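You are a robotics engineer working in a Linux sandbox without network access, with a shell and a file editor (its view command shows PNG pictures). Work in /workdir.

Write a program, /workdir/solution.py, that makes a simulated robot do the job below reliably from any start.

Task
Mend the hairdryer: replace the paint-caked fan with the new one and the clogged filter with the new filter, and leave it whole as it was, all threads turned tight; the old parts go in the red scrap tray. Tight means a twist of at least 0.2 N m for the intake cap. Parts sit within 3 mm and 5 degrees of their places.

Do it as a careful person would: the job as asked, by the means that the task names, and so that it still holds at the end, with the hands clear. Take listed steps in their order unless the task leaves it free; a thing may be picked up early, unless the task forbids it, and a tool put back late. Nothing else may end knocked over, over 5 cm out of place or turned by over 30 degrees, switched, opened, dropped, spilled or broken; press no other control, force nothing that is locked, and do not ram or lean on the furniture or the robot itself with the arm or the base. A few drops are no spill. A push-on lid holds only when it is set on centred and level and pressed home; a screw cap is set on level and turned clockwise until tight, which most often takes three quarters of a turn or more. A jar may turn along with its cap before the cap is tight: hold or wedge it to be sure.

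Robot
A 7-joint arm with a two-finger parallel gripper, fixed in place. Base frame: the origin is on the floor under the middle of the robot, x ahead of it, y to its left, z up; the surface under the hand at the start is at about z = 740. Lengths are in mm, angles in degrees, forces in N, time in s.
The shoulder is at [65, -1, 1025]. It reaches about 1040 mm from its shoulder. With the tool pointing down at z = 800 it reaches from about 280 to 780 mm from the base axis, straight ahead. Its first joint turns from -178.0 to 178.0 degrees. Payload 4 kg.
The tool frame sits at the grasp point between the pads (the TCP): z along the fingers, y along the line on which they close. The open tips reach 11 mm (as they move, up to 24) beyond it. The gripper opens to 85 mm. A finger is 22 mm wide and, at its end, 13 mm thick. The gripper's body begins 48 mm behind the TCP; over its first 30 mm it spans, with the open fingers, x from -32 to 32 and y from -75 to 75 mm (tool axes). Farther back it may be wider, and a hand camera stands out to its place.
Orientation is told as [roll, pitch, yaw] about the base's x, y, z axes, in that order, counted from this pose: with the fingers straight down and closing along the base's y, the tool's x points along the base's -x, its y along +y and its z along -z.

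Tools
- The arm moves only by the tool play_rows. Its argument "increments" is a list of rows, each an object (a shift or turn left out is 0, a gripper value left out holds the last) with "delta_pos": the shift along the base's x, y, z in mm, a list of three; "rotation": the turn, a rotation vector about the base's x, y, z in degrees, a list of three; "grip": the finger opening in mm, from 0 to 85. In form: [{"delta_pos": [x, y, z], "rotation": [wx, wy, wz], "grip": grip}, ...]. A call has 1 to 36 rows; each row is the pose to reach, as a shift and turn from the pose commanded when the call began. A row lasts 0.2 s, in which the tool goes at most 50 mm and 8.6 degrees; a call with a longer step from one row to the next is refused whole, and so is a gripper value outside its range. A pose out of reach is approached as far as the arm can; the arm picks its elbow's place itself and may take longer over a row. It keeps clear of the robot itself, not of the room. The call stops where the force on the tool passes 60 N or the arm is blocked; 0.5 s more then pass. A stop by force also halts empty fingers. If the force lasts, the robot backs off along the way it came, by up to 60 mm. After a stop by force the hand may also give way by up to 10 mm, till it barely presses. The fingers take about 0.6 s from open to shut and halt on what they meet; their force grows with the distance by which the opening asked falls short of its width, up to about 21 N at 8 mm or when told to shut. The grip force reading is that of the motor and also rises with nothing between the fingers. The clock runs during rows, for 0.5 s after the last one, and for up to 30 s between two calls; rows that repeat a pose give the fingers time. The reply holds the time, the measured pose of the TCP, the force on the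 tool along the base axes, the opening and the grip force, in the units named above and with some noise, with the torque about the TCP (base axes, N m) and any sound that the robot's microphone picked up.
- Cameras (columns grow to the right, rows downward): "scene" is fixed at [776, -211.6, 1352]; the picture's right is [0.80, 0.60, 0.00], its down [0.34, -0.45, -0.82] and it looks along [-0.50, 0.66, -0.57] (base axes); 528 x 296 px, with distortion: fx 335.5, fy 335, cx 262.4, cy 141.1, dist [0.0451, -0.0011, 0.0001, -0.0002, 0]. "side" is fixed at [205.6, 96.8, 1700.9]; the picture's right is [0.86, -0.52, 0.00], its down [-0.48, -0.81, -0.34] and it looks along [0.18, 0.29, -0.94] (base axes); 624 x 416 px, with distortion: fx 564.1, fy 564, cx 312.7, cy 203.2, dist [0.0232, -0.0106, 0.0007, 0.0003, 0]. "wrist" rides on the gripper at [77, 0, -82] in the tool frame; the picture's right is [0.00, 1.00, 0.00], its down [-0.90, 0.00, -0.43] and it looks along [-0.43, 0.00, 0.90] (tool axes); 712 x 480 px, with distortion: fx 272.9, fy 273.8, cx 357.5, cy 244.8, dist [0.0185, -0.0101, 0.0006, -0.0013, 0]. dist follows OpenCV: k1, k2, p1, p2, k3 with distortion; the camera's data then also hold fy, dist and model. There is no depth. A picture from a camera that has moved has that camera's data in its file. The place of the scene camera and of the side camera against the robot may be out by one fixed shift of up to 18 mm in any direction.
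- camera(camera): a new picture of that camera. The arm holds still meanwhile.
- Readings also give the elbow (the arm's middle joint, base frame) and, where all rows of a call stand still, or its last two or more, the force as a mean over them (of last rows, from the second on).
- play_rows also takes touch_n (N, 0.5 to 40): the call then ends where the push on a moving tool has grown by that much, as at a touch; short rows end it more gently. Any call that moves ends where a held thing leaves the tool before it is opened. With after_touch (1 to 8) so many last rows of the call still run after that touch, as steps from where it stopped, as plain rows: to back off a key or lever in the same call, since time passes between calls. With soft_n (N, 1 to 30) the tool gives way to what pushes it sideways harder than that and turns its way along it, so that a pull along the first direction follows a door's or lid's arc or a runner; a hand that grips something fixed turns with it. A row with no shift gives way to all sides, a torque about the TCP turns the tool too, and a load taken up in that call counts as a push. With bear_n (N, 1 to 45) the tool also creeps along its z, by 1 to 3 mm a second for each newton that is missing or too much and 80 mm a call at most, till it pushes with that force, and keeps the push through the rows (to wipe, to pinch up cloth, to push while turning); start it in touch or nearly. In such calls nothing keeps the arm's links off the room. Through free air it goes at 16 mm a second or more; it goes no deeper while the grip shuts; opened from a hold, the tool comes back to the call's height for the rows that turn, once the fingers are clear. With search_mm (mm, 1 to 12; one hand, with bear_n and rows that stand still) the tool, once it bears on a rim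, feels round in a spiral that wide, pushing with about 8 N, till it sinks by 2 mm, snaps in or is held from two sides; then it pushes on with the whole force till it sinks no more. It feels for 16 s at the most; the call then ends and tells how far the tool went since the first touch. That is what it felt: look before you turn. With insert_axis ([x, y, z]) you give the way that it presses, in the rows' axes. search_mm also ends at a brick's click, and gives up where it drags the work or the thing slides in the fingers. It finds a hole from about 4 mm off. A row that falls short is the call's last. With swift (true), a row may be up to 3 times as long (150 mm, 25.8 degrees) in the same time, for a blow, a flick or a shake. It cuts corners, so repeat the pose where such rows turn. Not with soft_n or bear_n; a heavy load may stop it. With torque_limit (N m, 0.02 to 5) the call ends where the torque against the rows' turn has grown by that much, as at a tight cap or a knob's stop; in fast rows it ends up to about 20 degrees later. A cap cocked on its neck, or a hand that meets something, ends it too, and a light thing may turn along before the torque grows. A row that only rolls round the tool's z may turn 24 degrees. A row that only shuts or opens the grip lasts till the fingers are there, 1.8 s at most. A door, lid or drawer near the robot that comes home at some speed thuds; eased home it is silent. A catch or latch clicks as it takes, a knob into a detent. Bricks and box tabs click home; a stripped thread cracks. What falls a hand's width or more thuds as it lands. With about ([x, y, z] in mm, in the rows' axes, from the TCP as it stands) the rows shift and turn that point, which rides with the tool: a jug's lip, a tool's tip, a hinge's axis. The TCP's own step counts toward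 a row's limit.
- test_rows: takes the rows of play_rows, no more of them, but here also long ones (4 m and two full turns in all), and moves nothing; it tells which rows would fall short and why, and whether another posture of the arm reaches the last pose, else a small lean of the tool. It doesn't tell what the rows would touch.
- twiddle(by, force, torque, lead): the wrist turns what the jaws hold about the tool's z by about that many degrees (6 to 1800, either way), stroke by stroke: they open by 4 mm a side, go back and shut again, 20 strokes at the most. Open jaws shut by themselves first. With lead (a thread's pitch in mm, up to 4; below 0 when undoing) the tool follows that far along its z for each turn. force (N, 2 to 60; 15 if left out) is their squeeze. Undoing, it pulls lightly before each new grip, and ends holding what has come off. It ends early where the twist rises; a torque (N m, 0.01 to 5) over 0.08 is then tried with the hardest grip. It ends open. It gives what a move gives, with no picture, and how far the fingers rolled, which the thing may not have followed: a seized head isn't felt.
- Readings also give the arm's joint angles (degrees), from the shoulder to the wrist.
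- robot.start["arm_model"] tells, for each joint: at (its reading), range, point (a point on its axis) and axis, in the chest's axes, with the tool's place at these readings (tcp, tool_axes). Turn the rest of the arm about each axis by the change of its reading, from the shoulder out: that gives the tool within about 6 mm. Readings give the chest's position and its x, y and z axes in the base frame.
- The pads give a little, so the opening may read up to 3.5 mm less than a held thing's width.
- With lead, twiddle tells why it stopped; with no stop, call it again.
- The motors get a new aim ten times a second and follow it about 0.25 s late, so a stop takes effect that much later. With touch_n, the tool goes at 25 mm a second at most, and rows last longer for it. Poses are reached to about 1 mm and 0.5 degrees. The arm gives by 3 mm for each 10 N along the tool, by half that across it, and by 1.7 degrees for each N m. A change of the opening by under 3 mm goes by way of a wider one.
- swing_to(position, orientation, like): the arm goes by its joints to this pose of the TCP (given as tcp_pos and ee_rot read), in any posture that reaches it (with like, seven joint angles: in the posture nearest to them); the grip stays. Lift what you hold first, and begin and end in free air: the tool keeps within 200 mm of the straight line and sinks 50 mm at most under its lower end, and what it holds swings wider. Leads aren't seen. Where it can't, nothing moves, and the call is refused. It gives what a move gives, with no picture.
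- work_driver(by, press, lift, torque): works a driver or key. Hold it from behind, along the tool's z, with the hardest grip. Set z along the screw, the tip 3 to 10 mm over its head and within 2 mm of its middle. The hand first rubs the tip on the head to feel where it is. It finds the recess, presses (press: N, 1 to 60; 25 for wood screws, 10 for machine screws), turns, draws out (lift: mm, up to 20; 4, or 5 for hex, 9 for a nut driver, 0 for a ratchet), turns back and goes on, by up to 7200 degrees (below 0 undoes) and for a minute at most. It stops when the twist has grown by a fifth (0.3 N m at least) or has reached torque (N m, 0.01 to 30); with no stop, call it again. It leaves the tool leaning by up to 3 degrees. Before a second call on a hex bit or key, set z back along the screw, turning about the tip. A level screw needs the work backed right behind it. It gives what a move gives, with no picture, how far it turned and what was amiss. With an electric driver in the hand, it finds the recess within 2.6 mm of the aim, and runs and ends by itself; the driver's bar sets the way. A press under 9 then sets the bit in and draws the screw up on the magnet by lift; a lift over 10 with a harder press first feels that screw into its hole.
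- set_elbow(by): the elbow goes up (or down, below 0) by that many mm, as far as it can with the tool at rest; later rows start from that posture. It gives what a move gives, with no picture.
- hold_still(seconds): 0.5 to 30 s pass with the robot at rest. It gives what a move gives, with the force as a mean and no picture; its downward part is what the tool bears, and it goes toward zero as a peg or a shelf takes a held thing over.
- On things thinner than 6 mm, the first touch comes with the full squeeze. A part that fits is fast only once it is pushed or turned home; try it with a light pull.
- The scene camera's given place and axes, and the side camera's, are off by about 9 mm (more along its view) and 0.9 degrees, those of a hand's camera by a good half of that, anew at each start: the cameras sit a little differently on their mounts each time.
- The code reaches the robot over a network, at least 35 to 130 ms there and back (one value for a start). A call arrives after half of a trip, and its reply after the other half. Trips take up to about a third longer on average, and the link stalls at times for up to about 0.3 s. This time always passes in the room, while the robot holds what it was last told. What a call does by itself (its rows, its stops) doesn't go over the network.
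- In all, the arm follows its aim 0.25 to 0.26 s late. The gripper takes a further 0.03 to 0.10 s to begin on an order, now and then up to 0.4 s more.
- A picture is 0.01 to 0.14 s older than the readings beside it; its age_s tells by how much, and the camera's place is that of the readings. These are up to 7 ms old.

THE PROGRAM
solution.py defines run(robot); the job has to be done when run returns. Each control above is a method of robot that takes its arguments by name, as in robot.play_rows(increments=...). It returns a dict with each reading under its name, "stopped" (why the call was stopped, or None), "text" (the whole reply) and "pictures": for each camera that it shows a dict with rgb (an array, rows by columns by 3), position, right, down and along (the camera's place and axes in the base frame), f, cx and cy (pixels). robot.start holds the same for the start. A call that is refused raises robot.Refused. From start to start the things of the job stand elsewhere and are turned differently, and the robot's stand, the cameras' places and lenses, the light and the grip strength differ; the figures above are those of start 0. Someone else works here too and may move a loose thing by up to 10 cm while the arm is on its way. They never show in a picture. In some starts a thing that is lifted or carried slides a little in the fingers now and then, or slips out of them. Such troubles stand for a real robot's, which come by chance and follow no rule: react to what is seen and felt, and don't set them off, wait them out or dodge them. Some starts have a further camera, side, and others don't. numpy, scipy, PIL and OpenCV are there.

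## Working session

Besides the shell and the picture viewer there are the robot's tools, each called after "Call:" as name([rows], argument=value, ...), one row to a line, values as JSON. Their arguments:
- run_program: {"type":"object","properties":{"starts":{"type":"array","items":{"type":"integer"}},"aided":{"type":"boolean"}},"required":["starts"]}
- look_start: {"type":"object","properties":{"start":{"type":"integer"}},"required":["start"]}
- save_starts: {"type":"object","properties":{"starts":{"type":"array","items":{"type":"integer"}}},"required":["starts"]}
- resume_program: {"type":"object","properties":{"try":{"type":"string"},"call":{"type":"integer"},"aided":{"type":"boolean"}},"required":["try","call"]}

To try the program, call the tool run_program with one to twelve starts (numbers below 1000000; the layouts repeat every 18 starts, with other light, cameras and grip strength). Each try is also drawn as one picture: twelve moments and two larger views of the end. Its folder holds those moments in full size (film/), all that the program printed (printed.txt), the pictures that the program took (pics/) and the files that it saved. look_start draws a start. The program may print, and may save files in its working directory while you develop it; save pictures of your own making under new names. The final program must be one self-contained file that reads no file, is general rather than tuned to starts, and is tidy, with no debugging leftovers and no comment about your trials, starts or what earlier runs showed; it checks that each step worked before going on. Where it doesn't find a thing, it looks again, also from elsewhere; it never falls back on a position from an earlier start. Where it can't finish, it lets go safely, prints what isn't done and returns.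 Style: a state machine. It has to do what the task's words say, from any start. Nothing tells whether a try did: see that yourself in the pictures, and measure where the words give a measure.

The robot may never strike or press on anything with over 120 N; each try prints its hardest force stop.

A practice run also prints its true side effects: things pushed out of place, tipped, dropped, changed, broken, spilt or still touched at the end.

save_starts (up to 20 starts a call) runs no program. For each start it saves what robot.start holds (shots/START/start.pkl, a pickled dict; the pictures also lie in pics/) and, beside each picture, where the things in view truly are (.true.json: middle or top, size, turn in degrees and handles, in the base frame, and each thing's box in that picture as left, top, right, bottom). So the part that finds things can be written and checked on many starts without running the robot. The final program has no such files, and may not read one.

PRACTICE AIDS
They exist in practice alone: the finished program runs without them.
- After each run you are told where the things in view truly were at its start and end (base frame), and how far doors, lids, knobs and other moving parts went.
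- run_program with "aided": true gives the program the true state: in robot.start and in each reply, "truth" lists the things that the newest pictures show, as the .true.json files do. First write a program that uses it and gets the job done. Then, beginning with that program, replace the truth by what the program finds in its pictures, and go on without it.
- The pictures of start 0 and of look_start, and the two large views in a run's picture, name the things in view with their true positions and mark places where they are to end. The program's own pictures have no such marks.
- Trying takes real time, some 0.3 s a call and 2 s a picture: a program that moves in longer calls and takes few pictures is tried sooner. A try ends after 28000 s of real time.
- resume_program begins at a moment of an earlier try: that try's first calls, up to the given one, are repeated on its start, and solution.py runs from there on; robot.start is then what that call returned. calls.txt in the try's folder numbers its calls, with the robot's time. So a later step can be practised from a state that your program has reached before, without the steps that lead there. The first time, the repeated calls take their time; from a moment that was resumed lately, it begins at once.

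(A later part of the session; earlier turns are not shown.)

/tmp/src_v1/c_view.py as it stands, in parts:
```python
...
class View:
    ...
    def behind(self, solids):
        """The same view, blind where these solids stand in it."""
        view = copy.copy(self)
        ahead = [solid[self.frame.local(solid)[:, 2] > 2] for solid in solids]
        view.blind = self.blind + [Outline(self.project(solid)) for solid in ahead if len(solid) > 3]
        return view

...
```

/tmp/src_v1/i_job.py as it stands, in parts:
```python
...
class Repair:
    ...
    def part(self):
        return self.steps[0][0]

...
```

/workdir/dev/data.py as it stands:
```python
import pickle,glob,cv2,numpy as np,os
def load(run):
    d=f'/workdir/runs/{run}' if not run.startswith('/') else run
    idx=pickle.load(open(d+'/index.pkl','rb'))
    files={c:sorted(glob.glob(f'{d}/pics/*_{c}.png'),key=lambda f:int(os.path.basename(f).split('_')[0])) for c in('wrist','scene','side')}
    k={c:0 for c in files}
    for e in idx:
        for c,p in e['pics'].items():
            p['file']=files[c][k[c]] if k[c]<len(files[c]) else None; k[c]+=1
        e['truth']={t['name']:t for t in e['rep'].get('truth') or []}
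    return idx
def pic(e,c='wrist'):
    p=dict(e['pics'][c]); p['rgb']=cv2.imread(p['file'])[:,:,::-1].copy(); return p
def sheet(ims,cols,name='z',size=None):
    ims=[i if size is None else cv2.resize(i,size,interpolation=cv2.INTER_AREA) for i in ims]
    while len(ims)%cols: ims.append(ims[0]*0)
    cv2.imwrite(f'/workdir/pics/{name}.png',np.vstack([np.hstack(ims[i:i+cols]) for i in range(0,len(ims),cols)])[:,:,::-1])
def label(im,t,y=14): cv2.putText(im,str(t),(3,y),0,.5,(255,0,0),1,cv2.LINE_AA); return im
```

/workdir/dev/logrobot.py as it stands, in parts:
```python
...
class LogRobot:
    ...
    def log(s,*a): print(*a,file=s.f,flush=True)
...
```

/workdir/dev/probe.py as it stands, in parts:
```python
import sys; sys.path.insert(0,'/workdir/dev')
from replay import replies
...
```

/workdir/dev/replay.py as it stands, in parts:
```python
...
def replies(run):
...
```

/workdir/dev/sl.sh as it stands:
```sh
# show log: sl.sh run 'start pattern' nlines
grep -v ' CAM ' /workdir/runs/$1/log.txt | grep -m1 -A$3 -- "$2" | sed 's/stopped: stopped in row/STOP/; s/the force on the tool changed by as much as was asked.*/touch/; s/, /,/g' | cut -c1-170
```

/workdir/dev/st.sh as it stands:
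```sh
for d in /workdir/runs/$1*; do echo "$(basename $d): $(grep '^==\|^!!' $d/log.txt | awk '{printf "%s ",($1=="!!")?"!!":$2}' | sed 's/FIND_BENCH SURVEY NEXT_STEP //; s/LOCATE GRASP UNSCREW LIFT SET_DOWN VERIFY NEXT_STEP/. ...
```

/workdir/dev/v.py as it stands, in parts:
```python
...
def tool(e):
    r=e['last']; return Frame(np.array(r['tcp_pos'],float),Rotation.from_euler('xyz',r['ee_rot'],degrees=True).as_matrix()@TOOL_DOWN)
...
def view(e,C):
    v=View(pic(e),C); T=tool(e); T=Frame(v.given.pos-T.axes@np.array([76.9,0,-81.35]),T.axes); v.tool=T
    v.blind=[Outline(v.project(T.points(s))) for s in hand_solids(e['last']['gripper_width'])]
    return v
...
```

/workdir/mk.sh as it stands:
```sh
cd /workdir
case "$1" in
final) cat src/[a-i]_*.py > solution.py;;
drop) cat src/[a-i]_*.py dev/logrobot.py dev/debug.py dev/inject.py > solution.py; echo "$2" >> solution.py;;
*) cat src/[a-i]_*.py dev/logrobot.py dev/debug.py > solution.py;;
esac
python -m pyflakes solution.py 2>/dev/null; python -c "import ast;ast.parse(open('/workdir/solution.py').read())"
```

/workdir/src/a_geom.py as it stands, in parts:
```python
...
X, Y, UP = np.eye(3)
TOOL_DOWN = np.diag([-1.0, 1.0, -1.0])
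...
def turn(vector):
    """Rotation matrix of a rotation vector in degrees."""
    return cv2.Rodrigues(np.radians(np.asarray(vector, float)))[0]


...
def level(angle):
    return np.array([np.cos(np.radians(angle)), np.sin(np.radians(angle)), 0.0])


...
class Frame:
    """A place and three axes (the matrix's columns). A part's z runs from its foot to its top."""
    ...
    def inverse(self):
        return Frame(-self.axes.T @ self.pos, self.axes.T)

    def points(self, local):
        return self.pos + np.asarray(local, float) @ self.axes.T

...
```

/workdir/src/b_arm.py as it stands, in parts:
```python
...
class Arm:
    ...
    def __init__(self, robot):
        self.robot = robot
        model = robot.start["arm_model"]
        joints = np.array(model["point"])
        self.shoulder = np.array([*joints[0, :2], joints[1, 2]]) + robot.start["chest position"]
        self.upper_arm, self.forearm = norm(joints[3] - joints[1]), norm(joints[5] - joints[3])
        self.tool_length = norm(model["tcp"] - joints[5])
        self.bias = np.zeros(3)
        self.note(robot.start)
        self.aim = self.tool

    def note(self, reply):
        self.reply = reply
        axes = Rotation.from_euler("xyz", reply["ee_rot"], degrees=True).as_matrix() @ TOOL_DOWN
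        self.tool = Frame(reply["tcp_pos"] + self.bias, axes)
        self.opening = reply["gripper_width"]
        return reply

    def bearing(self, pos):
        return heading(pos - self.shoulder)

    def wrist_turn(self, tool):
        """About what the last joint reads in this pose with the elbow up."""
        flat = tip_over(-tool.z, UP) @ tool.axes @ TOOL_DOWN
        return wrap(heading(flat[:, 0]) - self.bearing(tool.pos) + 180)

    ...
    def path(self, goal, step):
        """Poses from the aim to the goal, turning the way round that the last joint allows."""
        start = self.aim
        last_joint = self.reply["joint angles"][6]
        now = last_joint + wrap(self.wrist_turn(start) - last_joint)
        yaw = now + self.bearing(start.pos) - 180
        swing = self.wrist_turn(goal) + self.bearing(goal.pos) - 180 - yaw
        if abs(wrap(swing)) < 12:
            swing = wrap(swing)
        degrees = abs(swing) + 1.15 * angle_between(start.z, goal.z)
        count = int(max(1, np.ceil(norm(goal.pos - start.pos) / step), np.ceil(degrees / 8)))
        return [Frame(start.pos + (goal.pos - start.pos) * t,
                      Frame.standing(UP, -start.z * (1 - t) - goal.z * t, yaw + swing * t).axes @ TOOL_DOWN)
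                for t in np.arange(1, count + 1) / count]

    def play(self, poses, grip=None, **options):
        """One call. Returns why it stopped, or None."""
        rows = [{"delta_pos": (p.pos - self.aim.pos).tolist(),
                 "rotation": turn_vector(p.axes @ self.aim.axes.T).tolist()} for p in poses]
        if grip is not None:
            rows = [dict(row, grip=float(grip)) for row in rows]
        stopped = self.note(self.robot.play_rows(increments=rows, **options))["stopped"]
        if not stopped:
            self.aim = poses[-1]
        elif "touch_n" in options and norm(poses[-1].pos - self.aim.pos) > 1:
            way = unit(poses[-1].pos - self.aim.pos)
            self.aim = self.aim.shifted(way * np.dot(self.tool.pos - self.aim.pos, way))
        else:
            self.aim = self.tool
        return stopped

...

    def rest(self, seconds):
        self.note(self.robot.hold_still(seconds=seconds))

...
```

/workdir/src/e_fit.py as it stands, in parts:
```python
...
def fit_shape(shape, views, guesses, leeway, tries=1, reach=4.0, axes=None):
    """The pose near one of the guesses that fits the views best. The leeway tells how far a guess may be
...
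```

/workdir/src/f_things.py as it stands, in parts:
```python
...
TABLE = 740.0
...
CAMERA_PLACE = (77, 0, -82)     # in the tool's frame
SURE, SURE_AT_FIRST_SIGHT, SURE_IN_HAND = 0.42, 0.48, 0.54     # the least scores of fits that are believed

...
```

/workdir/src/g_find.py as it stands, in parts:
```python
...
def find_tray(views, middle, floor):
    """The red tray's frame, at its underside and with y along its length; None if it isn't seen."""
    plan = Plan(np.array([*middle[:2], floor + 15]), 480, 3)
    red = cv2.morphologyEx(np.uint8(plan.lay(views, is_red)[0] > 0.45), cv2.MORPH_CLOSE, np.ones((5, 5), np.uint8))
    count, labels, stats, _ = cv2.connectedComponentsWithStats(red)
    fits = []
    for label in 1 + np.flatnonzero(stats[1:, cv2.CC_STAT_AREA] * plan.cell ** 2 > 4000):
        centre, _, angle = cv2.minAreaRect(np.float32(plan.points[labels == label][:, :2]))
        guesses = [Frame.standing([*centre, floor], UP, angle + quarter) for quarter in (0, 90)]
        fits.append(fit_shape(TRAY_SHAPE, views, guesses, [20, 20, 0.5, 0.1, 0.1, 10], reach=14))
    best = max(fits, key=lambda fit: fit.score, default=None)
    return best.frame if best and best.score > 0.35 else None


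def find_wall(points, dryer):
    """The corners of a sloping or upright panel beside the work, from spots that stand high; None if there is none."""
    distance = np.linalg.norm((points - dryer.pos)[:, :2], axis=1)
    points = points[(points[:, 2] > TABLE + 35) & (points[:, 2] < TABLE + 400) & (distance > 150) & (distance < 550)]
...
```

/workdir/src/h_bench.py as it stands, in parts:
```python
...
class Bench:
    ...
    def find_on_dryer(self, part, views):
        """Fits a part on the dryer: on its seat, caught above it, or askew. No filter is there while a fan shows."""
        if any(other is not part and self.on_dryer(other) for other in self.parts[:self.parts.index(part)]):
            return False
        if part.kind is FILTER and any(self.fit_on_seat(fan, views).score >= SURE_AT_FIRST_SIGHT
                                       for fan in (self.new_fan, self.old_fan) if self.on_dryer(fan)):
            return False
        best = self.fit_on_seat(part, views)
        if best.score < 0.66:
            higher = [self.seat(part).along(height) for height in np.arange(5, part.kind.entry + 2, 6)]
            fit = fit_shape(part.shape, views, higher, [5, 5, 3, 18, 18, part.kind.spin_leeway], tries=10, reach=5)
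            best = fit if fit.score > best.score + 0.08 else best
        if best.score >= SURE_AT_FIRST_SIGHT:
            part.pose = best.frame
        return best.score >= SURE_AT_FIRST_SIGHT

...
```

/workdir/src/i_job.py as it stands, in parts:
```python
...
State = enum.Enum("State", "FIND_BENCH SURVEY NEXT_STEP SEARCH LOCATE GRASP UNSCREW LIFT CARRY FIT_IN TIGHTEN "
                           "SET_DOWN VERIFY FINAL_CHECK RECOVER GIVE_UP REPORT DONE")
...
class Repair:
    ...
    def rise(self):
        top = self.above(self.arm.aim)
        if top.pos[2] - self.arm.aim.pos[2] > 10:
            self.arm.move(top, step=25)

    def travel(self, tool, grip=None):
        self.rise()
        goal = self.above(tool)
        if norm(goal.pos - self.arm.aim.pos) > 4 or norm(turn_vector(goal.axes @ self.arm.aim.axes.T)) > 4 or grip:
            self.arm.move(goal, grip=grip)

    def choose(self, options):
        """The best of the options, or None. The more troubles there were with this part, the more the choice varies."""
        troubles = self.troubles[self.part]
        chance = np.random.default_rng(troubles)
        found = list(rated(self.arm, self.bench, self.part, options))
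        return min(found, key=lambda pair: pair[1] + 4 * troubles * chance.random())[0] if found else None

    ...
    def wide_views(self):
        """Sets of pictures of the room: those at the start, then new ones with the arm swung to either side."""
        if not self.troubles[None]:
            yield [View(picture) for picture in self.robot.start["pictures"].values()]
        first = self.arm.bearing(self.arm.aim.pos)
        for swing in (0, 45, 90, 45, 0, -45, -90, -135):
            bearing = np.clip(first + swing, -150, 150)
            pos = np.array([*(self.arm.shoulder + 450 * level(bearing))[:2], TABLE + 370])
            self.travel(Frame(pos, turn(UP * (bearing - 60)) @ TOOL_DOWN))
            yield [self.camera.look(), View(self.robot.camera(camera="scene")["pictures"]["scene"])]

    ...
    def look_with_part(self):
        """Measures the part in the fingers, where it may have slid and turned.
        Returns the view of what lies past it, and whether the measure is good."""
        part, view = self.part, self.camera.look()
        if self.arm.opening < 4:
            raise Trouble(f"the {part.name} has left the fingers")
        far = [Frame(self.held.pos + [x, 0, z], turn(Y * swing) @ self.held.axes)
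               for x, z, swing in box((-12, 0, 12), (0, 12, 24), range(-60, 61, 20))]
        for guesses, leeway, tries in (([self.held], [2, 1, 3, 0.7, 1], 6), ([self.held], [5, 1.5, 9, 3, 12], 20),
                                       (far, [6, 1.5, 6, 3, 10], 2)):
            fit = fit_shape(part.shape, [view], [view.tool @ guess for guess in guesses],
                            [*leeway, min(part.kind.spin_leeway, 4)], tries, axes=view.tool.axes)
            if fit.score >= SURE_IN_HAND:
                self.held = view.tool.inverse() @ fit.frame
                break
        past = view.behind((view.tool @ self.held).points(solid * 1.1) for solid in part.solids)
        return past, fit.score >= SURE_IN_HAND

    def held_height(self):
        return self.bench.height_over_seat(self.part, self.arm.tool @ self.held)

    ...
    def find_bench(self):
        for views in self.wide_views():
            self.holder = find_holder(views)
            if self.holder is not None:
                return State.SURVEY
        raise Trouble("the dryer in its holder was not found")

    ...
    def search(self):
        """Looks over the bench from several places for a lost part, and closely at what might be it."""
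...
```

```bash
cd /workdir && sh dev/st.sh 018; head -14 runs/018_start103/log.txt | cut -c1-330; head -14 runs/018_start105/log.txt | cut -c1-330; python - <<'E'
import sys; sys.path.insert(0,'/workdir/dev')
from replay import *
for run in ('018_start103','018_start105'):
  L=replies(run); print(run,L[0][2]['tcp_pos'],L[0][2]['joint angles'],L[0][2]['ee_rot'])
  k=0
  for n,a,r in L[1:]:
    if isinstance(r,dict) and n=='play_rows' and k<5: k+=1; print(r['joint angles'],r['elbow'],[l[:300] for l in r['text'].split('\n') if 'reach' in l or 'block' in l])
E
```

```text
018_start100: . . . + + + end 
018_start101: . . . + + + end 
018_start102: . . . + LGL CARRY FIT_IN FIT_IN VERIFY > + end 
018_start103: FIND_BENCH SURVEY !! RECOVER FIND_BENCH SURVEY !! RECOVER FIND_BENCH SURVEY !! RECOVER FIND_BENCH SURVEY !! RECOVER FIND_BENCH SURVEY !! RECOVER FIND_BENCH SURVEY !! RECOVER FIND_BENCH SURVEY !! RECOVER FIND_BENCH SURVEY !! GIVE_UP REPORT 
018_start104: . . . + + + end 
018_start105: FIND_BENCH SURVEY !! RECOVER FIND_BENCH SURVEY !! RECOVER FIND_BENCH SURVEY !! RECOVER FIND_BENCH SURVEY !! RECOVER FIND_BENCH SURVEY !! RECOVER FIND_BENCH SURVEY !! RECOVER FIND_BENCH SURVEY !! RECOVER FIND_BENCH SURVEY !! GIVE_UP REPORT 
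018_start106: . . . + + + end 
018_start107: . . . + LGL CARRY FIT_IN FIT_IN VERIFY > + end 
018_start108: SEARCH > . . . + + + end 
018_start109: . . . + LGL CARRY FIT_IN !! RECOVER SET_DOWN VERIFY > LOCATE > + + end 
018_start110: . . . + + + end 
018_start16: . . . + + + end 
== FIND_BENCH call 0 cpu 1
== SURVEY call 0 cpu 1
1 play [9] t=7.1 p=[495.0, 290.2, 1073.6] r=[2.9, -0.8, -4.2] F=[0.6, -0.2, -0.1] w=84.9 j4=66.6 j7=108.9 stops so far: 1 | stopped in row 9: the arm was blocked; the commanded pose is now the measured one
!!  Trouble('a move was stopped: stopped in row 9: the arm was blocked; the commanded pose is now the measured one')
== RECOVER call 1 cpu 1
2 hold {'seconds': 1.0} t=8.8 p=[495.1, 290.2, 1073.5] r=[2.9, -0.8, -4.2] F=[0.1, -0.11, -0.07] w=84.9 j4=66.6 j7=108.9 stops so far: 1
== FIND_BENCH call 2 cpu 1
3 play [4] t=10.2 p=[434.2, 250.4, 1109.2] r=[0.2, -0.1, -26.4] F=[0.4, 0.0, 0.1] w=84.9 j4=73.9 j7=86.8 stops so far: 1
4 CAM wrist 1 FIND_BENCH
5 CAM scene 2 FIND_BENCH
== SURVEY call 5 cpu 1
6 play [4] t=11.5 p=[458.0, 275.3, 1094.3] r=[0.2, 0.0, -19.8] F=[0.3, 0.6, -0.1] w=84.9 j4=69.2 j7=91.7 out of reach, approached as far as the arm can: row 2 (row 2: joint 1 at its end (1 is at the shoulder); short | stops so far: 1
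!!  Trouble('a move fell short')
== RECOVER call 6 cpu 1
== FIND_BENCH call 0 cpu 1
== SURVEY call 0 cpu 1
1 play [10] t=3.0 p=[458.7, 283.9, 1064.0] r=[0.4, 0.0, -1.7] F=[0.1, 0.2, -1.0] w=85.3 j4=73.1 j7=107.3 out of reach, approached as far as the arm can: row 10 (row 10: joint 1 at its end (1 is at the shoulder); sho
!!  Trouble('a move fell short')
== RECOVER call 1 cpu 1
2 hold {'seconds': 1.0} t=4.6 p=[458.6, 283.7, 1064.0] r=[0.4, 0.0, -1.7] F=[-0.09, 0.08, -0.06] w=85.3 j4=73.1 j7=107.3 
== FIND_BENCH call 2 cpu 1
3 play [3] t=5.8 p=[426.5, 260.9, 1110.2] r=[0.0, -0.1, -24.9] F=[0.0, 0.7, 0.0] w=85.3 j4=73.5 j7=87.1 
4 CAM wrist 1 FIND_BENCH
5 CAM scene 2 FIND_BENCH
== SURVEY call 5 cpu 1
6 play [3] t=7.1 p=[448.0, 281.4, 1087.5] r=[0.3, -0.2, -14.8] F=[0.6, 0.7, -1.1] w=85.3 j4=71.6 j7=92.8 out of reach, approached as far as the arm can: row 2 (row 2: joint 1 at its end (1 is at the shoulder); short
!!  Trouble('a move fell short')
== RECOVER call 6 cpu 1
018_start103 [360.1, 108.7, 1161.1] [116.7, -14.3, 78.7, 86.2, 14.1, 96.4, 143.3] [0.0, 0.0, 0.0]
[176.5, -49.0, 92.6, 66.6, 50.6, 100.2, 108.9] [374.6, -6.0, 1306.6] ['stopped in row 9: the arm was blocked; the commanded pose is now the measured one']
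[169.3, -38.8, 93.0, 73.9, 39.7, 100.4, 86.8] [316.4, -37.0, 1356.7] []
[175.3, -44.3, 93.0, 69.2, 45.7, 102.5, 91.7] [349.6, -15.0, 1327.2] ['out of reach, approached as far as the arm can: row 2 (row 2: joint 1 at its end (1 is at the shoulder); short by 26.0 mm and 5.0 degrees)']
[170.1, -40.3, 90.4, 73.6, 41.3, 102.0, 85.5] [324.0, -33.6, 1350.6] []
[175.4, -45.8, 91.2, 67.8, 47.5, 104.4, 92.3] [355.1, -11.3, 1323.3] ['out of reach, approached as far as the arm can: row 2 (row 2: joint 1 at its end (1 is at the shoulder); short by 21.0 mm and 3.0 degrees)']
018_start105 [430.7, 0.4, 1087.8] [121.4, -38.2, 77.9, 91.6, 37.5, 96.1, 138.0] [0.0, -0.1, -0.1]
[175.4, -46.8, 93.0, 73.1, 47.4, 99.0, 107.3] [361.7, -12.2, 1317.4] ['out of reach, approached as far as the arm can: row 10 (row 10: joint 1 at its end (1 is at the shoulder); short by 33.0 mm and 1.0 degrees)']
[171.3, -38.5, 93.7, 73.5, 39.3, 100.6, 87.1] [314.9, -27.3, 1355.4] []
[175.4, -46.1, 89.3, 71.6, 47.9, 102.7, 92.8] [359.3, -11.2, 1318.6] ['out of reach, approached as far as the arm can: row 2 (row 2: joint 1 at its end (1 is at the shoulder); short by 18.0 mm and 5.0 degrees)']
[171.7, -41.8, 88.2, 73.9, 43.2, 103.0, 84.0] [334.3, -30.6, 1341.0] []
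[175.2, -49.1, 91.1, 69.7, 50.7, 102.1, 100.9] [374.7, -14.3, 1304.3] ['out of reach, approached as far as the arm can: row 3 (row 3: joint 1 at its end (1 is at the shoulder); short by 14.0 mm and 3.0 degrees)']
```

View /workdir/runs/018_start103/film.png

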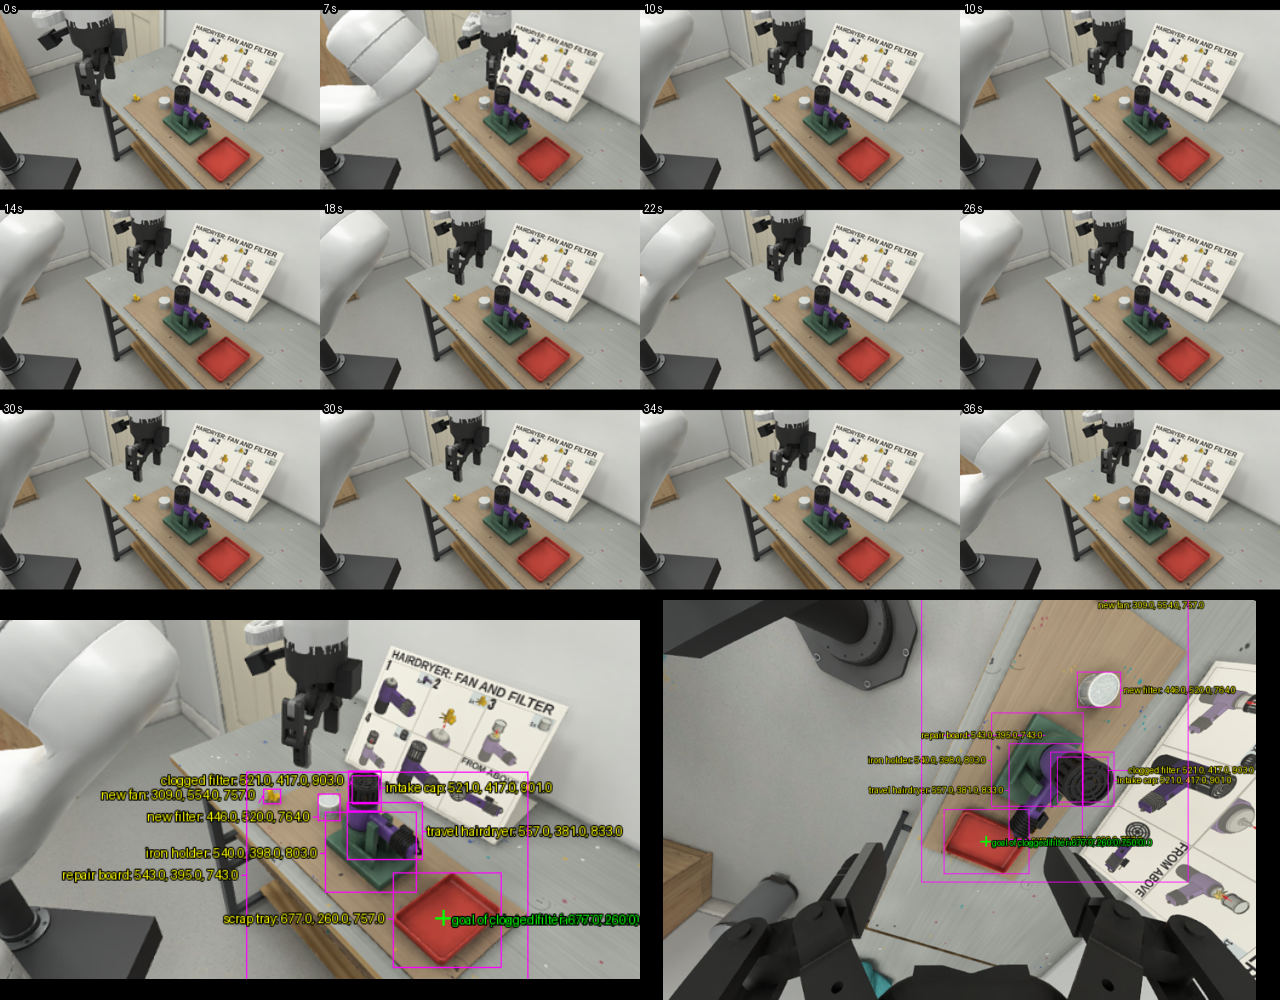

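```bash
cd /workdir && python - <<'E'
import sys,glob,pickle,os; sys.path.insert(0,'/workdir/dev')
from replay import *
for d in sorted(glob.glob('runs/01[458]*')):
  try: L=replies(os.path.basename(d))
  except Exception as e: continue
  s=L[0][2]; js=np.array([r['joint angles'] for n,a,r in L if isinstance(r,dict) and 'joint angles' in r])
  print(d[5:].ljust(13),np.round(s['tcp_pos']).astype(int),np.round(s['joint angles']).astype(int),'j1',int(js[:,0].min()),int(js[:,0].max()),'j3',int(js[:,2].min()),int(js[:,2].max()),'j5',int(js[:,4].min()),int(js[:,4].max()),'j6max',int(js[:,5].max()))
print(s['arm_model']['range'])
print(s['arm_model'])
E
ls shots
```

```text
014_start1    [ 230  298 1136] [ 59   4  -1  86   0  90 120] j1 27 80 j3 -18 41 j5 -40 30 j6max 104
014_start2    [ 418  192 1100] [  1  16 -38  81  10  86 142] j1 0 86 j3 -58 21 j5 -17 40 j6max 93
014_start3    [ 368   79 1152] [116 -21  74  88  20  97 140] j1 30 116 j3 -52 74 j5 -28 34 j6max 97
014_start4    [  -2  376 1150] [101   9   2  77   0  94  81] j1 20 101 j3 -76 39 j5 -36 46 j6max 93
014_start5    [ 185  328 1126] [ 69   5   0  86   0  88 111] j1 6 88 j3 -79 40 j5 -36 49 j6max 89
014_start6    [ 100  363 1163] [84  7  1 78  0 96 97] j1 13 96 j3 -74 44 j5 -36 46 j6max 95
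015_start10   [ 290  239 1147] [ 45   2  -1  86   0  92 134] j1 9 77 j3 -64 36 j5 -34 42 j6max 97
015_start11   [  10  376 1150] [100   9   3  78   0  94  83] j1 34 99 j3 -26 51 j5 -45 18 j6max 104
015_start12   [ 194  322 1099] [ 67   5   0  92   0  84 113] j1 33 83 j3 -27 41 j5 -39 19 j6max 95
015_start13   [ 397  233 1105] [ 23  14 -15  80   4  86 142] j1 17 72 j3 -35 21 j5 -27 27 j6max 97
015_start14   [ 462  -19 1073] [-51  37 -88  85  37  93 145] j1 -51 63 j3 -88 25 j5 -18 46 j6max 99
015_start15   [ 283  379 1075] [ 61  18   2  80  -1  82 121] j1 26 81 j3 -40 41 j5 -38 27 j6max 89
015_start16   [ 399  162 1138] [  3  10 -28  80   5  91 150] j1 3 74 j3 -32 3 j5 -11 31 j6max 103
015_start17   [ 360  286 1164] [ 43  14  -1  68   0  98 136] j1 39 90 j3 -42 35 j5 -32 29 j6max 97
015_start3    [ 368   79 1152] [116 -21  74  88  20  97 140] j1 30 116 j3 -51 74 j5 -28 33 j6max 97
015_start7    [ 312  337 1078] [ 53  15   0  83   0  82 127] j1 19 91 j3 -77 25 j5 -31 47 j6max 84
015_start8    [ 207  314 1107] [ 64   5   0  90   0  85 115] j1 31 92 j3 -50 36 j5 -35 32 j6max 86
015_start9    [ 238  292 1123] [ 56   4  -2  88   0  88 121] j1 30 85 j3 -45 36 j5 -35 31 j6max 95
018_start100  [ 357  117 1178] [  0   2 -22  81   1  98 158] j1 0 65 j3 -65 28 j5 -22 41 j6max 99
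018_start101  [ 278  253 1160] [ 48   3  -1  83   0  94 131] j1 28 81 j3 -32 35 j5 -35 22 j6max 104
018_start102  [ 338  166 1145] [ 19   2 -12  87   0  92 149] j1 19 76 j3 -36 20 j5 -25 26 j6max 97
018_start103  [ 360  109 1161] [117 -14  79  86  14  96 143] j1 116 176 j3 78 97 j5 14 50 j6max 104
018_start104  [ 371  272 1172] [ 38  14  -3  67   1  99 138] j1 12 73 j3 -54 32 j5 -33 31 j6max 98
018_start105  [ 431    0 1088] [121 -38  78  92  38  96 138] j1 121 175 j3 77 93 j5 36 64 j6max 105
018_start106  [ 325  325 1072] [ 51  15   1  84   0  81 130] j1 34 80 j3 -20 29 j5 -30 15 j6max 102
018_start107  [  48  373 1118] [91  8  0 84  0 87 88] j1 42 95 j3 -40 44 j5 -40 28 j6max 94
018_start108  [ 359  288 1163] [ 43  14  -1  69   0  97 136] j1 5 93 j3 -79 39 j5 -31 46 j6max 97
018_start109  [ 321  302 1068] [ 49  12   0  88   0  79 131] j1 26 84 j3 -21 32 j5 -35 46 j6max 101
018_start110  [ 425  175 1095] [ -3  16 -39  82  10  85 144] j1 -3 85 j3 -60 24 j5 -20 40 j6max 93
018_start16   [ 399  162 1138] [  3  10 -28  80   5  91 150] j1 3 75 j3 -32 8 j5 -11 31 j6max 103
[[-175.0, 175.0], [-126.0, 126.0], [-175.0, 175.0], [2.0, 145.0], [-175.0, 175.0], [-117.0, 117.0], [-175.0, 175.0]]
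{'at': [2.97, 10.04, -27.85, 79.85, 4.68, 91.22, 149.65], 'range': [[-175.0, 175.0], [-126.0, 126.0], [-175.0, 175.0], [2.0, 145.0], [-175.0, 175.0], [-117.0, 117.0], [-175.0, 175.0]], 'point': [[60.0, 0.0, -128.4], [60.3, -5.4, 0.0], [97.2, -9.8, 207.2], [130.7, -2.5, 414.8], [307.3, 108.3, 419.9], [398.6, 162.0, 422.2], [398.5, 162.2, 254.7]], 'axis': [[0.0, 0.0, 1.0], [-0.0518, 0.9987, 0.0], [-0.1742, -0.009, -0.9847], [-0.5052, 0.8592, 0.0815], [-0.8627, -0.5052, -0.0218], [-0.5053, 0.8629, 0.0], [-0.0004, -0.0002, 1.0]], 'slides': [False, False, False, False, False, False, False], 'tcp': [398.6, 162.2, 112.7], 'tool_axes': [[-1.0, -0.0001, -0.0004], [-0.0001, 1.0, 0.0002], [0.0004, 0.0002, -1.0]]}
0
1
10
11
12
13
14
15
16
17
2
3
4
5
6
7
8
9
```

```bash
cd /workdir && sh dev/sl.sh 018_start109 '== LIFT new filter' 22; sh dev/sl.sh 018_start102 '== FIT_IN new filter' 60 | grep -v ' play \[1\]' | cut -c1-150 | head -42
```

```text
== LIFT new filter call 106 cpu 31
107 play [3] t=224.6 p=[437.8,724.1,809.9] r=[0.3,-30.1,30.1] F=[0.1,0.1,-0.9] w=48.2 j4=39.6 j7=124.1 
== CARRY new filter call 107 cpu 31
108 play [8] t=227.0 p=[437.5,723.6,1006.9] r=[2.5,-33.3,28.7] F=[0.3,-0.5,0.5] w=48.2 j4=27.2 j7=133.2 
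109 play [7] t=229.0 p=[479.0,523.2,1006.3] r=[1.5,-30.0,-0.3] F=[0.7,0.5,0.0] w=48.2 j4=62.2 j7=104.7 
== FIT_IN new filter call 109 cpu 31
    fit look_with_part new filter v1 0.52 213 [486.8 523.1 990.8] tilt 1.9/-42 ch [ 0.1  0.2  0.7 -0.   0.2 -0. ] TRUE [485.0,524.0,991.0] 1
    fit look_with_part new filter v1 0.52 213 [486.9 523.1 990.8] tilt 1.9/-41 ch [ 0.   0.2  0.7 -0.   0.3 -0. ] TRUE [485.0,524.0,991.0] 1
    fit look_with_part new filter v1 0.52 213 [486.9 523.1 990.8] tilt 1.9/-41 ch [ 0.   0.2  0.7 -0.   0.3 -0. ] TRUE [485.0,524.0,991.0] 1
!!  Trouble('the new filter has shifted too far in the fingers')
== RECOVER new filter call 110 cpu 34
111 hold {'seconds': 1.0} t=233.8 p=[478.9,523.0,1006.3] r=[1.5,-30.1,-0.3] F=[-0.26,0.02,-0.23] w=48.2 j4=62.4 j7=104.7 
== SET_DOWN new filter call 111 cpu 34
112 play [7] t=236.2 p=[254.3,600.0,1004.1] r=[-0.1,-31.4,10.0] F=[0.4,0.5,-0.5] w=48.2 j4=64.5 j7=90.4 
    fit look_with_part new filter v1 0.54 212 [263.4 601.9 988.5] tilt 0.2/169 ch [-1.4  0.7  2.   0.  -0.1 -0. ] TRUE [260.0,602.0,989.0] 1
    fit look_with_part new filter v1 0.56 214 [263.8 602.1 988.4] tilt 0.3/174 ch [-1.6  0.8  2.3  0.  -0.2  0. ] TRUE [260.0,602.0,989.0] 1
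    fit follow intake cap v1 0.75 252 [374.1 619.9 768.6] tilt 0.5/-148 ch [-0.5  1.  -0.9  0.2 -0.1  0. ] TRUE [374.0,620.0,770.0] 0
114 play [8] t=239.9 p=[252.8,600.4,824.3] r=[0.1,-30.9,10.4] F=[-0.5,0.6,-1.4] w=48.2 j4=77.6 j7=75.1 
115 play {'n': 7,'touch_n': 3} t=241.8 p=[252.3,600.0,788.7] r=[0.0,-30.9,10.4] F=[0.5,0.3,0.5] w=48.2 j4=78.4 j7=72.1 
116 play {'n': 13,'touch_n': 2.5} t=243.8 p=[252.4,600.3,779.5] r=[0.0,-30.9,10.4] F=[-0.4,-0.5,0.8] w=48.2 j4=78.4 j7=72.2 stopped in row 7: touch
117 play [1] t=244.8 p=[252.3,600.3,779.4] r=[0.0,-30.9,10.4] F=[-0.03,0.1,-0.15] w=57.9 j4=78.4 j7=72.2 
118 play [4] t=246.1 p=[252.2,598.9,824.5] r=[0.1,-30.8,10.4] F=[-0.4,1.1,-0.1] w=57.9 j4=78.0 j7=75.6 
== VERIFY new filter call 118 cpu 36
== FIT_IN new filter call 105 cpu 33
    fit look_with_part new filter v1 0.77 364 [452.2 487.4 986.2] tilt 2.1/-59 ch [ 0.5  0.1  0.1  0.1  0.5 -0. ] TRUE [452.0,487.0,987.0] 2
    fit follow_dryer dryer v1 0.79 188 [449.5 487.3 900.6] tilt 1.8/-56 ch [ 0.1  0.   0.  -0.  -0.  -3.3] 
    fit follow_dryer dryer v2 0.68 439 [449.6 487.4 900.6] tilt 1.8/-54 ch [-0.   0.   0.  -0.   0.  -0.5] 
107 play {'n': 13,'touch_n': 6} t=245.6 p=[450.7,484.0,935.5] r=[-1.3,0.5,-92.2] F=[0.1,-1.5,0.4] w=47.4 j4=51.8 j7=32.1 
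    fit look_with_part new filter v1 0.77 365 [449.7 487.1 923.9] tilt 1.8/-53 ch [ 0.  -0.  -0.   0.1  0.  -0. ] TRUE [450.0,486.0,924.0] 2
    fit follow_dryer dryer v1 0.80 172 [449.4 487.7 900.6] tilt 1.8/-54 ch [-0.3  0.1  0.  -0.   0.  -1.2] 
    fit follow_dryer dryer v3 0.70 609 [449.5 487.6 900.6] tilt 1.8/-53 ch [ 0.2  0.   0.  -0.   0.  -0.1] 
117 play {'n': 2,'touch_n': 3.0} t=254.2 p=[450.2,484.7,931.3] r=[-0.8,0.3,-93.6] F=[0.6,0.7,0.0] w=47.4 j4=52.6 j7=30.5 
118 play {'n': 3,'touch_n': 3.0} t=255.5 p=[450.5,485.7,927.6] r=[-0.8,0.3,-93.6] F=[-0.1,-0.1,0.5] w=47.4 j4=52.7 j7=30.4 
119 play {'n': 6,'touch_n': 3.0} t=257.4 p=[450.3,485.6,918.0] r=[-0.8,0.3,-93.6] F=[1.1,0.4,-0.7] w=47.4 j4=53.9 j7=30.3 
120 play {'n': 5,'touch_n': 3.0} t=258.7 p=[450.2,485.8,915.7] r=[-0.8,0.3,-93.6] F=[0.0,0.0,0.2] w=47.4 j4=54.0 j7=30.2 stopped in row 3: touch
    fit look_with_part new filter v1 0.78 365 [450.  488.  905.3] tilt 1.5/-64 ch [ 0.1 -0.  -0.   0.1  0.1 -0. ] TRUE [450.0,487.0,906.0] 1
    height 1.9 off [-0.3  0.5]
122 play [8] t=261.3 p=[450.3,484.7,945.4] r=[-0.8,0.4,-93.6] F=[0.2,-1.4,-0.6] w=47.4 j4=50.9 j7=30.6 
== FIT_IN new filter call 122 cpu 34
    fit look_with_part new filter v1 0.79 365 [450.5 486.9 934.9] tilt 1.5/-66 ch [-0.  0.  0. -0. -0.  0.] TRUE [450.0,486.0,935.0] 1
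    fit follow_dryer dryer v1 0.82 191 [449.9 487.8 900.7] tilt 1.8/-54 ch [ 0.1  0.4  0.   0.   0.  -0.4] 
    fit follow_dryer dryer v1 0.82 191 [449.9 487.8 900.7] tilt 1.8/-54 ch [ 0.   0.   0.   0.   0.  -0.2] 
124 play {'n': 2,'touch_n': 6} t=263.0 p=[451.3,485.3,934.5] r=[-1.2,0.3,-94.0] F=[-0.3,-1.0,-0.4] w=47.4 j4=51.5 j7=30.4 
    fit look_with_part new filter v1 0.78 365 [450.4 486.7 923.4] tilt 1.6/-54 ch [-0. -0.  0. -0. -0. -0.] TRUE [451.0,486.0,924.0] 1
    fit follow_dryer dryer v1 0.81 176 [449.5 487.7 900.7] tilt 1.8/-53 ch [-0.2 -0.3 -0.  -0.   0.  -0.3] 
    fit follow_dryer dryer v2 0.79 366 [449.7 487.7 900.7] tilt 1.8/-53 ch [ 0.1  0.2  0.  -0.   0.  -0. ] 
132 play {'n': 2,'touch_n': 3.0} t=269.9 p=[450.0,484.2,932.1] r=[-1.1,0.3,-94.5] F=[0.0,-0.1,-0.8] w=47.4 j4=52.4 j7=29.9 
133 play {'n': 3,'touch_n': 3.0} t=271.2 p=[450.3,485.6,928.9] r=[-1.1,0.3,-94.5] F=[0.1,-0.7,-0.1] w=47.4 j4=52.3 j7=29.8 
134 play {'n': 6,'touch_n': 3.0} t=273.1 p=[450.8,485.0,918.1] r=[-1.2,0.3,-94.5] F=[-0.3,-0.2,-0.1] w=47.4 j4=53.5 j7=29.8 
135 play {'n': 5,'touch_n': 3.0} t=274.9 p=[450.7,486.1,913.6] r=[-1.2,0.3,-94.5] F=[0.4,-0.2,0.3] w=47.4 j4=53.8 j7=29.6 stopped in row 5: touch
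    fit look_with_part new filter v1 0.77 364 [450.2 488.6 903. ] tilt 1.7/-56 ch [ 0.1 -0.  -0.1  0.   0.1 -0. ] TRUE [450.0,488.0,903.0] 1
    height -0.2 off [-0.1  0.8]
138 play [4] t=277.8 p=[451.2,484.1,957.7] r=[-1.1,0.4,-94.5] F=[-0.1,-0.5,0.0] w=57.7 j4=48.9 j7=30.2 
== VERIFY new filter call 138 cpu 36
    fit follow_dryer dryer v1 0.69 503 [450.1 488.3 900.6] tilt 1.9/-51 ch [-0.1  0.7 -0.1 -0.   0.   0.1] 
    fit follow_dryer dryer v1 0.69 504 [450.1 488.2 900.6] tilt 1.9/-51 ch [ 0. -0. -0. -0.  0.  0.] 
    fit fit_on_seat new fan v1 0.00 115 [450.2 488.2 902.9] tilt 1.9/-51 ch [ 0.   0.   0.   0.  -0.  -0.2] TRUE [451.0,487.0,904.0] 2
    fit fit_on_seat new filter v1 0.75 342 [450.1 488.3 903. ] tilt 2.4/-52 ch [-0.1  0.   0.   0.1  0.5  0. ] TRUE [450.0,487.0,903.0] 2
== NEXT_STEP new filter call 139 cpu 37
== LOCATE intake cap call 139 cpu 37
141 play [5] t=281.6 p=[290.2,535.5,967.4] r=[0.7,-0.1,-84.7] F=[0.6,-0.5,0.2] w=81.0 j4=61.1 j7=21.5 
    fit follow intake cap v1 0.84 341 [289.4 536.5 769.5] tilt 0.4/-118 ch [-0.1 -0.9 -0.   0.3  0.3 -0. ] TRUE [290.0,536.0,770.0] 0
== GRASP intake cap call 142 cpu 37
144 play [5] t=284.9 p=[290.1,535.3,821.9] r=[0.5,0.0,-84.8] F=[-0.3,-0.9,0.0] w=81.0 j4=73.4 j7=19.2 
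    fit follow intake cap v1 0.81 683 [289.9 536.6 769. ] tilt 0.1/-68 ch [ 0.3  0.4 -0.5 -0.4 -0.  -0. ] TRUE [290.0,536.0,770.0] 0
```

```bash
cd /workdir && cat > dev/slides.py <<'E'
import sys,re,glob
for d in sorted(glob.glob('/workdir/runs/'+sys.argv[1]+'*')):
    out=[]
    try: L=open(d+'/log.txt').read().split('\n')
    except: continue
    for l in L:
        if 'look_with_part' in l:
            m=re.search(r'look_with_part (.*) v1 (\S+) \d+ .*ch \[(.*?)\]',l)
            if m:
                c=[float(x) for x in m.group(3).split()]
                if max(abs(c[0]),abs(c[2]))>2.8 or abs(c[4])>4 or float(m.group(2))<.5: out.append(f"{m.group(1)[:9]} s{m.group(2)} x{c[0]} z{c[2]} ry{c[4]}")
        if 'left the' in l or 'leaves the' in l: out.append(l[-80:])
    if out: print(d[14:],out[:6])
E
python dev/slides.py 018
python - <<'E'
p='/workdir/src/b_arm.py'; s=open(p).read()
s=s.replace('''    def rest(self, seconds):''','''    def swing(self, goal):
        """Goes by the joints, into the posture that has the elbow straight over the line from shoulder to hand."""
        orientation = Rotation.from_matrix(goal.axes @ TOOL_DOWN).as_euler("xyz", degrees=True)
        posture = [self.bearing(goal.pos), 15.0, 0.0, 80.0, 0.0, 85.0, self.wrist_turn(goal)]
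        self.note(self.robot.swing_to(position=(goal.pos - self.bias).tolist(), orientation=orientation.tolist(), like=posture))
        self.aim = self.tool if self.reply["stopped"] else goal

    def rest(self, seconds):''')
open(p,'w').write(s)
p='/workdir/src/i_job.py'; s=open(p).read()
s=s.replace('''    def choose(self, options):''','''    def stand_ready(self, bearing):
        """High and near the robot, with every joint far from its ends."""
        self.rise()
        pos = np.array([*(self.arm.shoulder + 420 * level(bearing))[:2], TABLE + 370])
        self.arm.swing(Frame(pos, turn(UP * (bearing - 60)) @ TOOL_DOWN))

    def choose(self, options):''')
s=s.replace('''            bearing = np.clip(first + swing, -150, 150)
            pos = np.array([*(self.arm.shoulder + 450 * level(bearing))[:2], TABLE + 370])
            self.travel(Frame(pos, turn(UP * (bearing - 60)) @ TOOL_DOWN))
''','''            self.stand_ready(float(np.clip(first + swing, -150, 150)))
''')
s=s.replace('''            if self.holder is not None:
                return State.SURVEY''','''            if self.holder is not None:
                self.stand_ready(self.arm.bearing(self.arm.aim.pos))
                return State.SURVEY''')
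open(p,'w').write(s)
E
grep -n "def side_of_hand" -B3 -A3 src/i_job.py | head -12
```

```text
018_start102 ['new fan s0.82 x0.3 z4.3 ry-0.3']
018_start110 ['paint-cak s0.87 x0.3 z5.2 ry-0.1']
214-                        return State.NEXT_STEP
215-        raise Trouble(f"the {part.name} was not found")
216-
217:    def side_of_hand(self):
218-        return np.dot(self.arm.aim.pos - self.holder, level(self.arm.bearing(self.holder) - 90))
219-
220-    def locate(self):
```

```bash
cd /workdir && python - <<'E'
p='/workdir/src/i_job.py'; s=open(p).read()
old=s[s.index("        for guesses, leeway, tries in (([self.held], [2, 1, 3"):s.index("    def held_height")]
new='''        fits = []
        for guesses, leeway, tries in (([self.held], [2, 1, 3, 0.7, 1], 6), ([self.held], [5, 1.5, 9, 3, 12], 20),
                                       (far, [6, 1.5, 6, 3, 10], 2)):
            if all(fit.score < CLEAR for fit in fits):
                fits.append(fit_shape(part.shape, [view], [view.tool @ guess for guess in guesses],
                                      [*leeway, min(part.kind.spin_leeway, 4)], tries, axes=view.tool.axes))
        best = max(fits, key=lambda fit: fit.score - 0.03 * fits.index(fit))
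        if best.score >= SURE:
            self.held = view.tool.inverse() @ best.frame
        return view.behind((view.tool @ self.held).points(solid * 1.1) for solid in part.solids), best.score >= SURE

'''
new=new.replace("best = max(fits, key=lambda fit: fit.score - 0.03 * fits.index(fit))","best = fits[np.argmax([fit.score - 0.03 * stage for stage, fit in enumerate(fits)])]")
s=s.replace(old,new)
open(p,'w').write(s)
p='/workdir/src/f_things.py'; s=open(p).read()
s=s.replace("SURE, SURE_AT_FIRST_SIGHT, SURE_IN_HAND = 0.42, 0.48, 0.54     # the least scores of fits that are believed",
"SURE, SURE_AT_FIRST_SIGHT = 0.42, 0.48      # the least scores of fits that are believed\nCLEAR = 0.62                                # the score beyond which no better fit is sought")
open(p,'w').write(s)
p='/workdir/src/h_bench.py'; s=open(p).read()
s=s.replace("if best.score < 0.66:","if best.score < CLEAR:")
open(p,'w').write(s)
E
sh mk.sh
```

```text
(no output)
```

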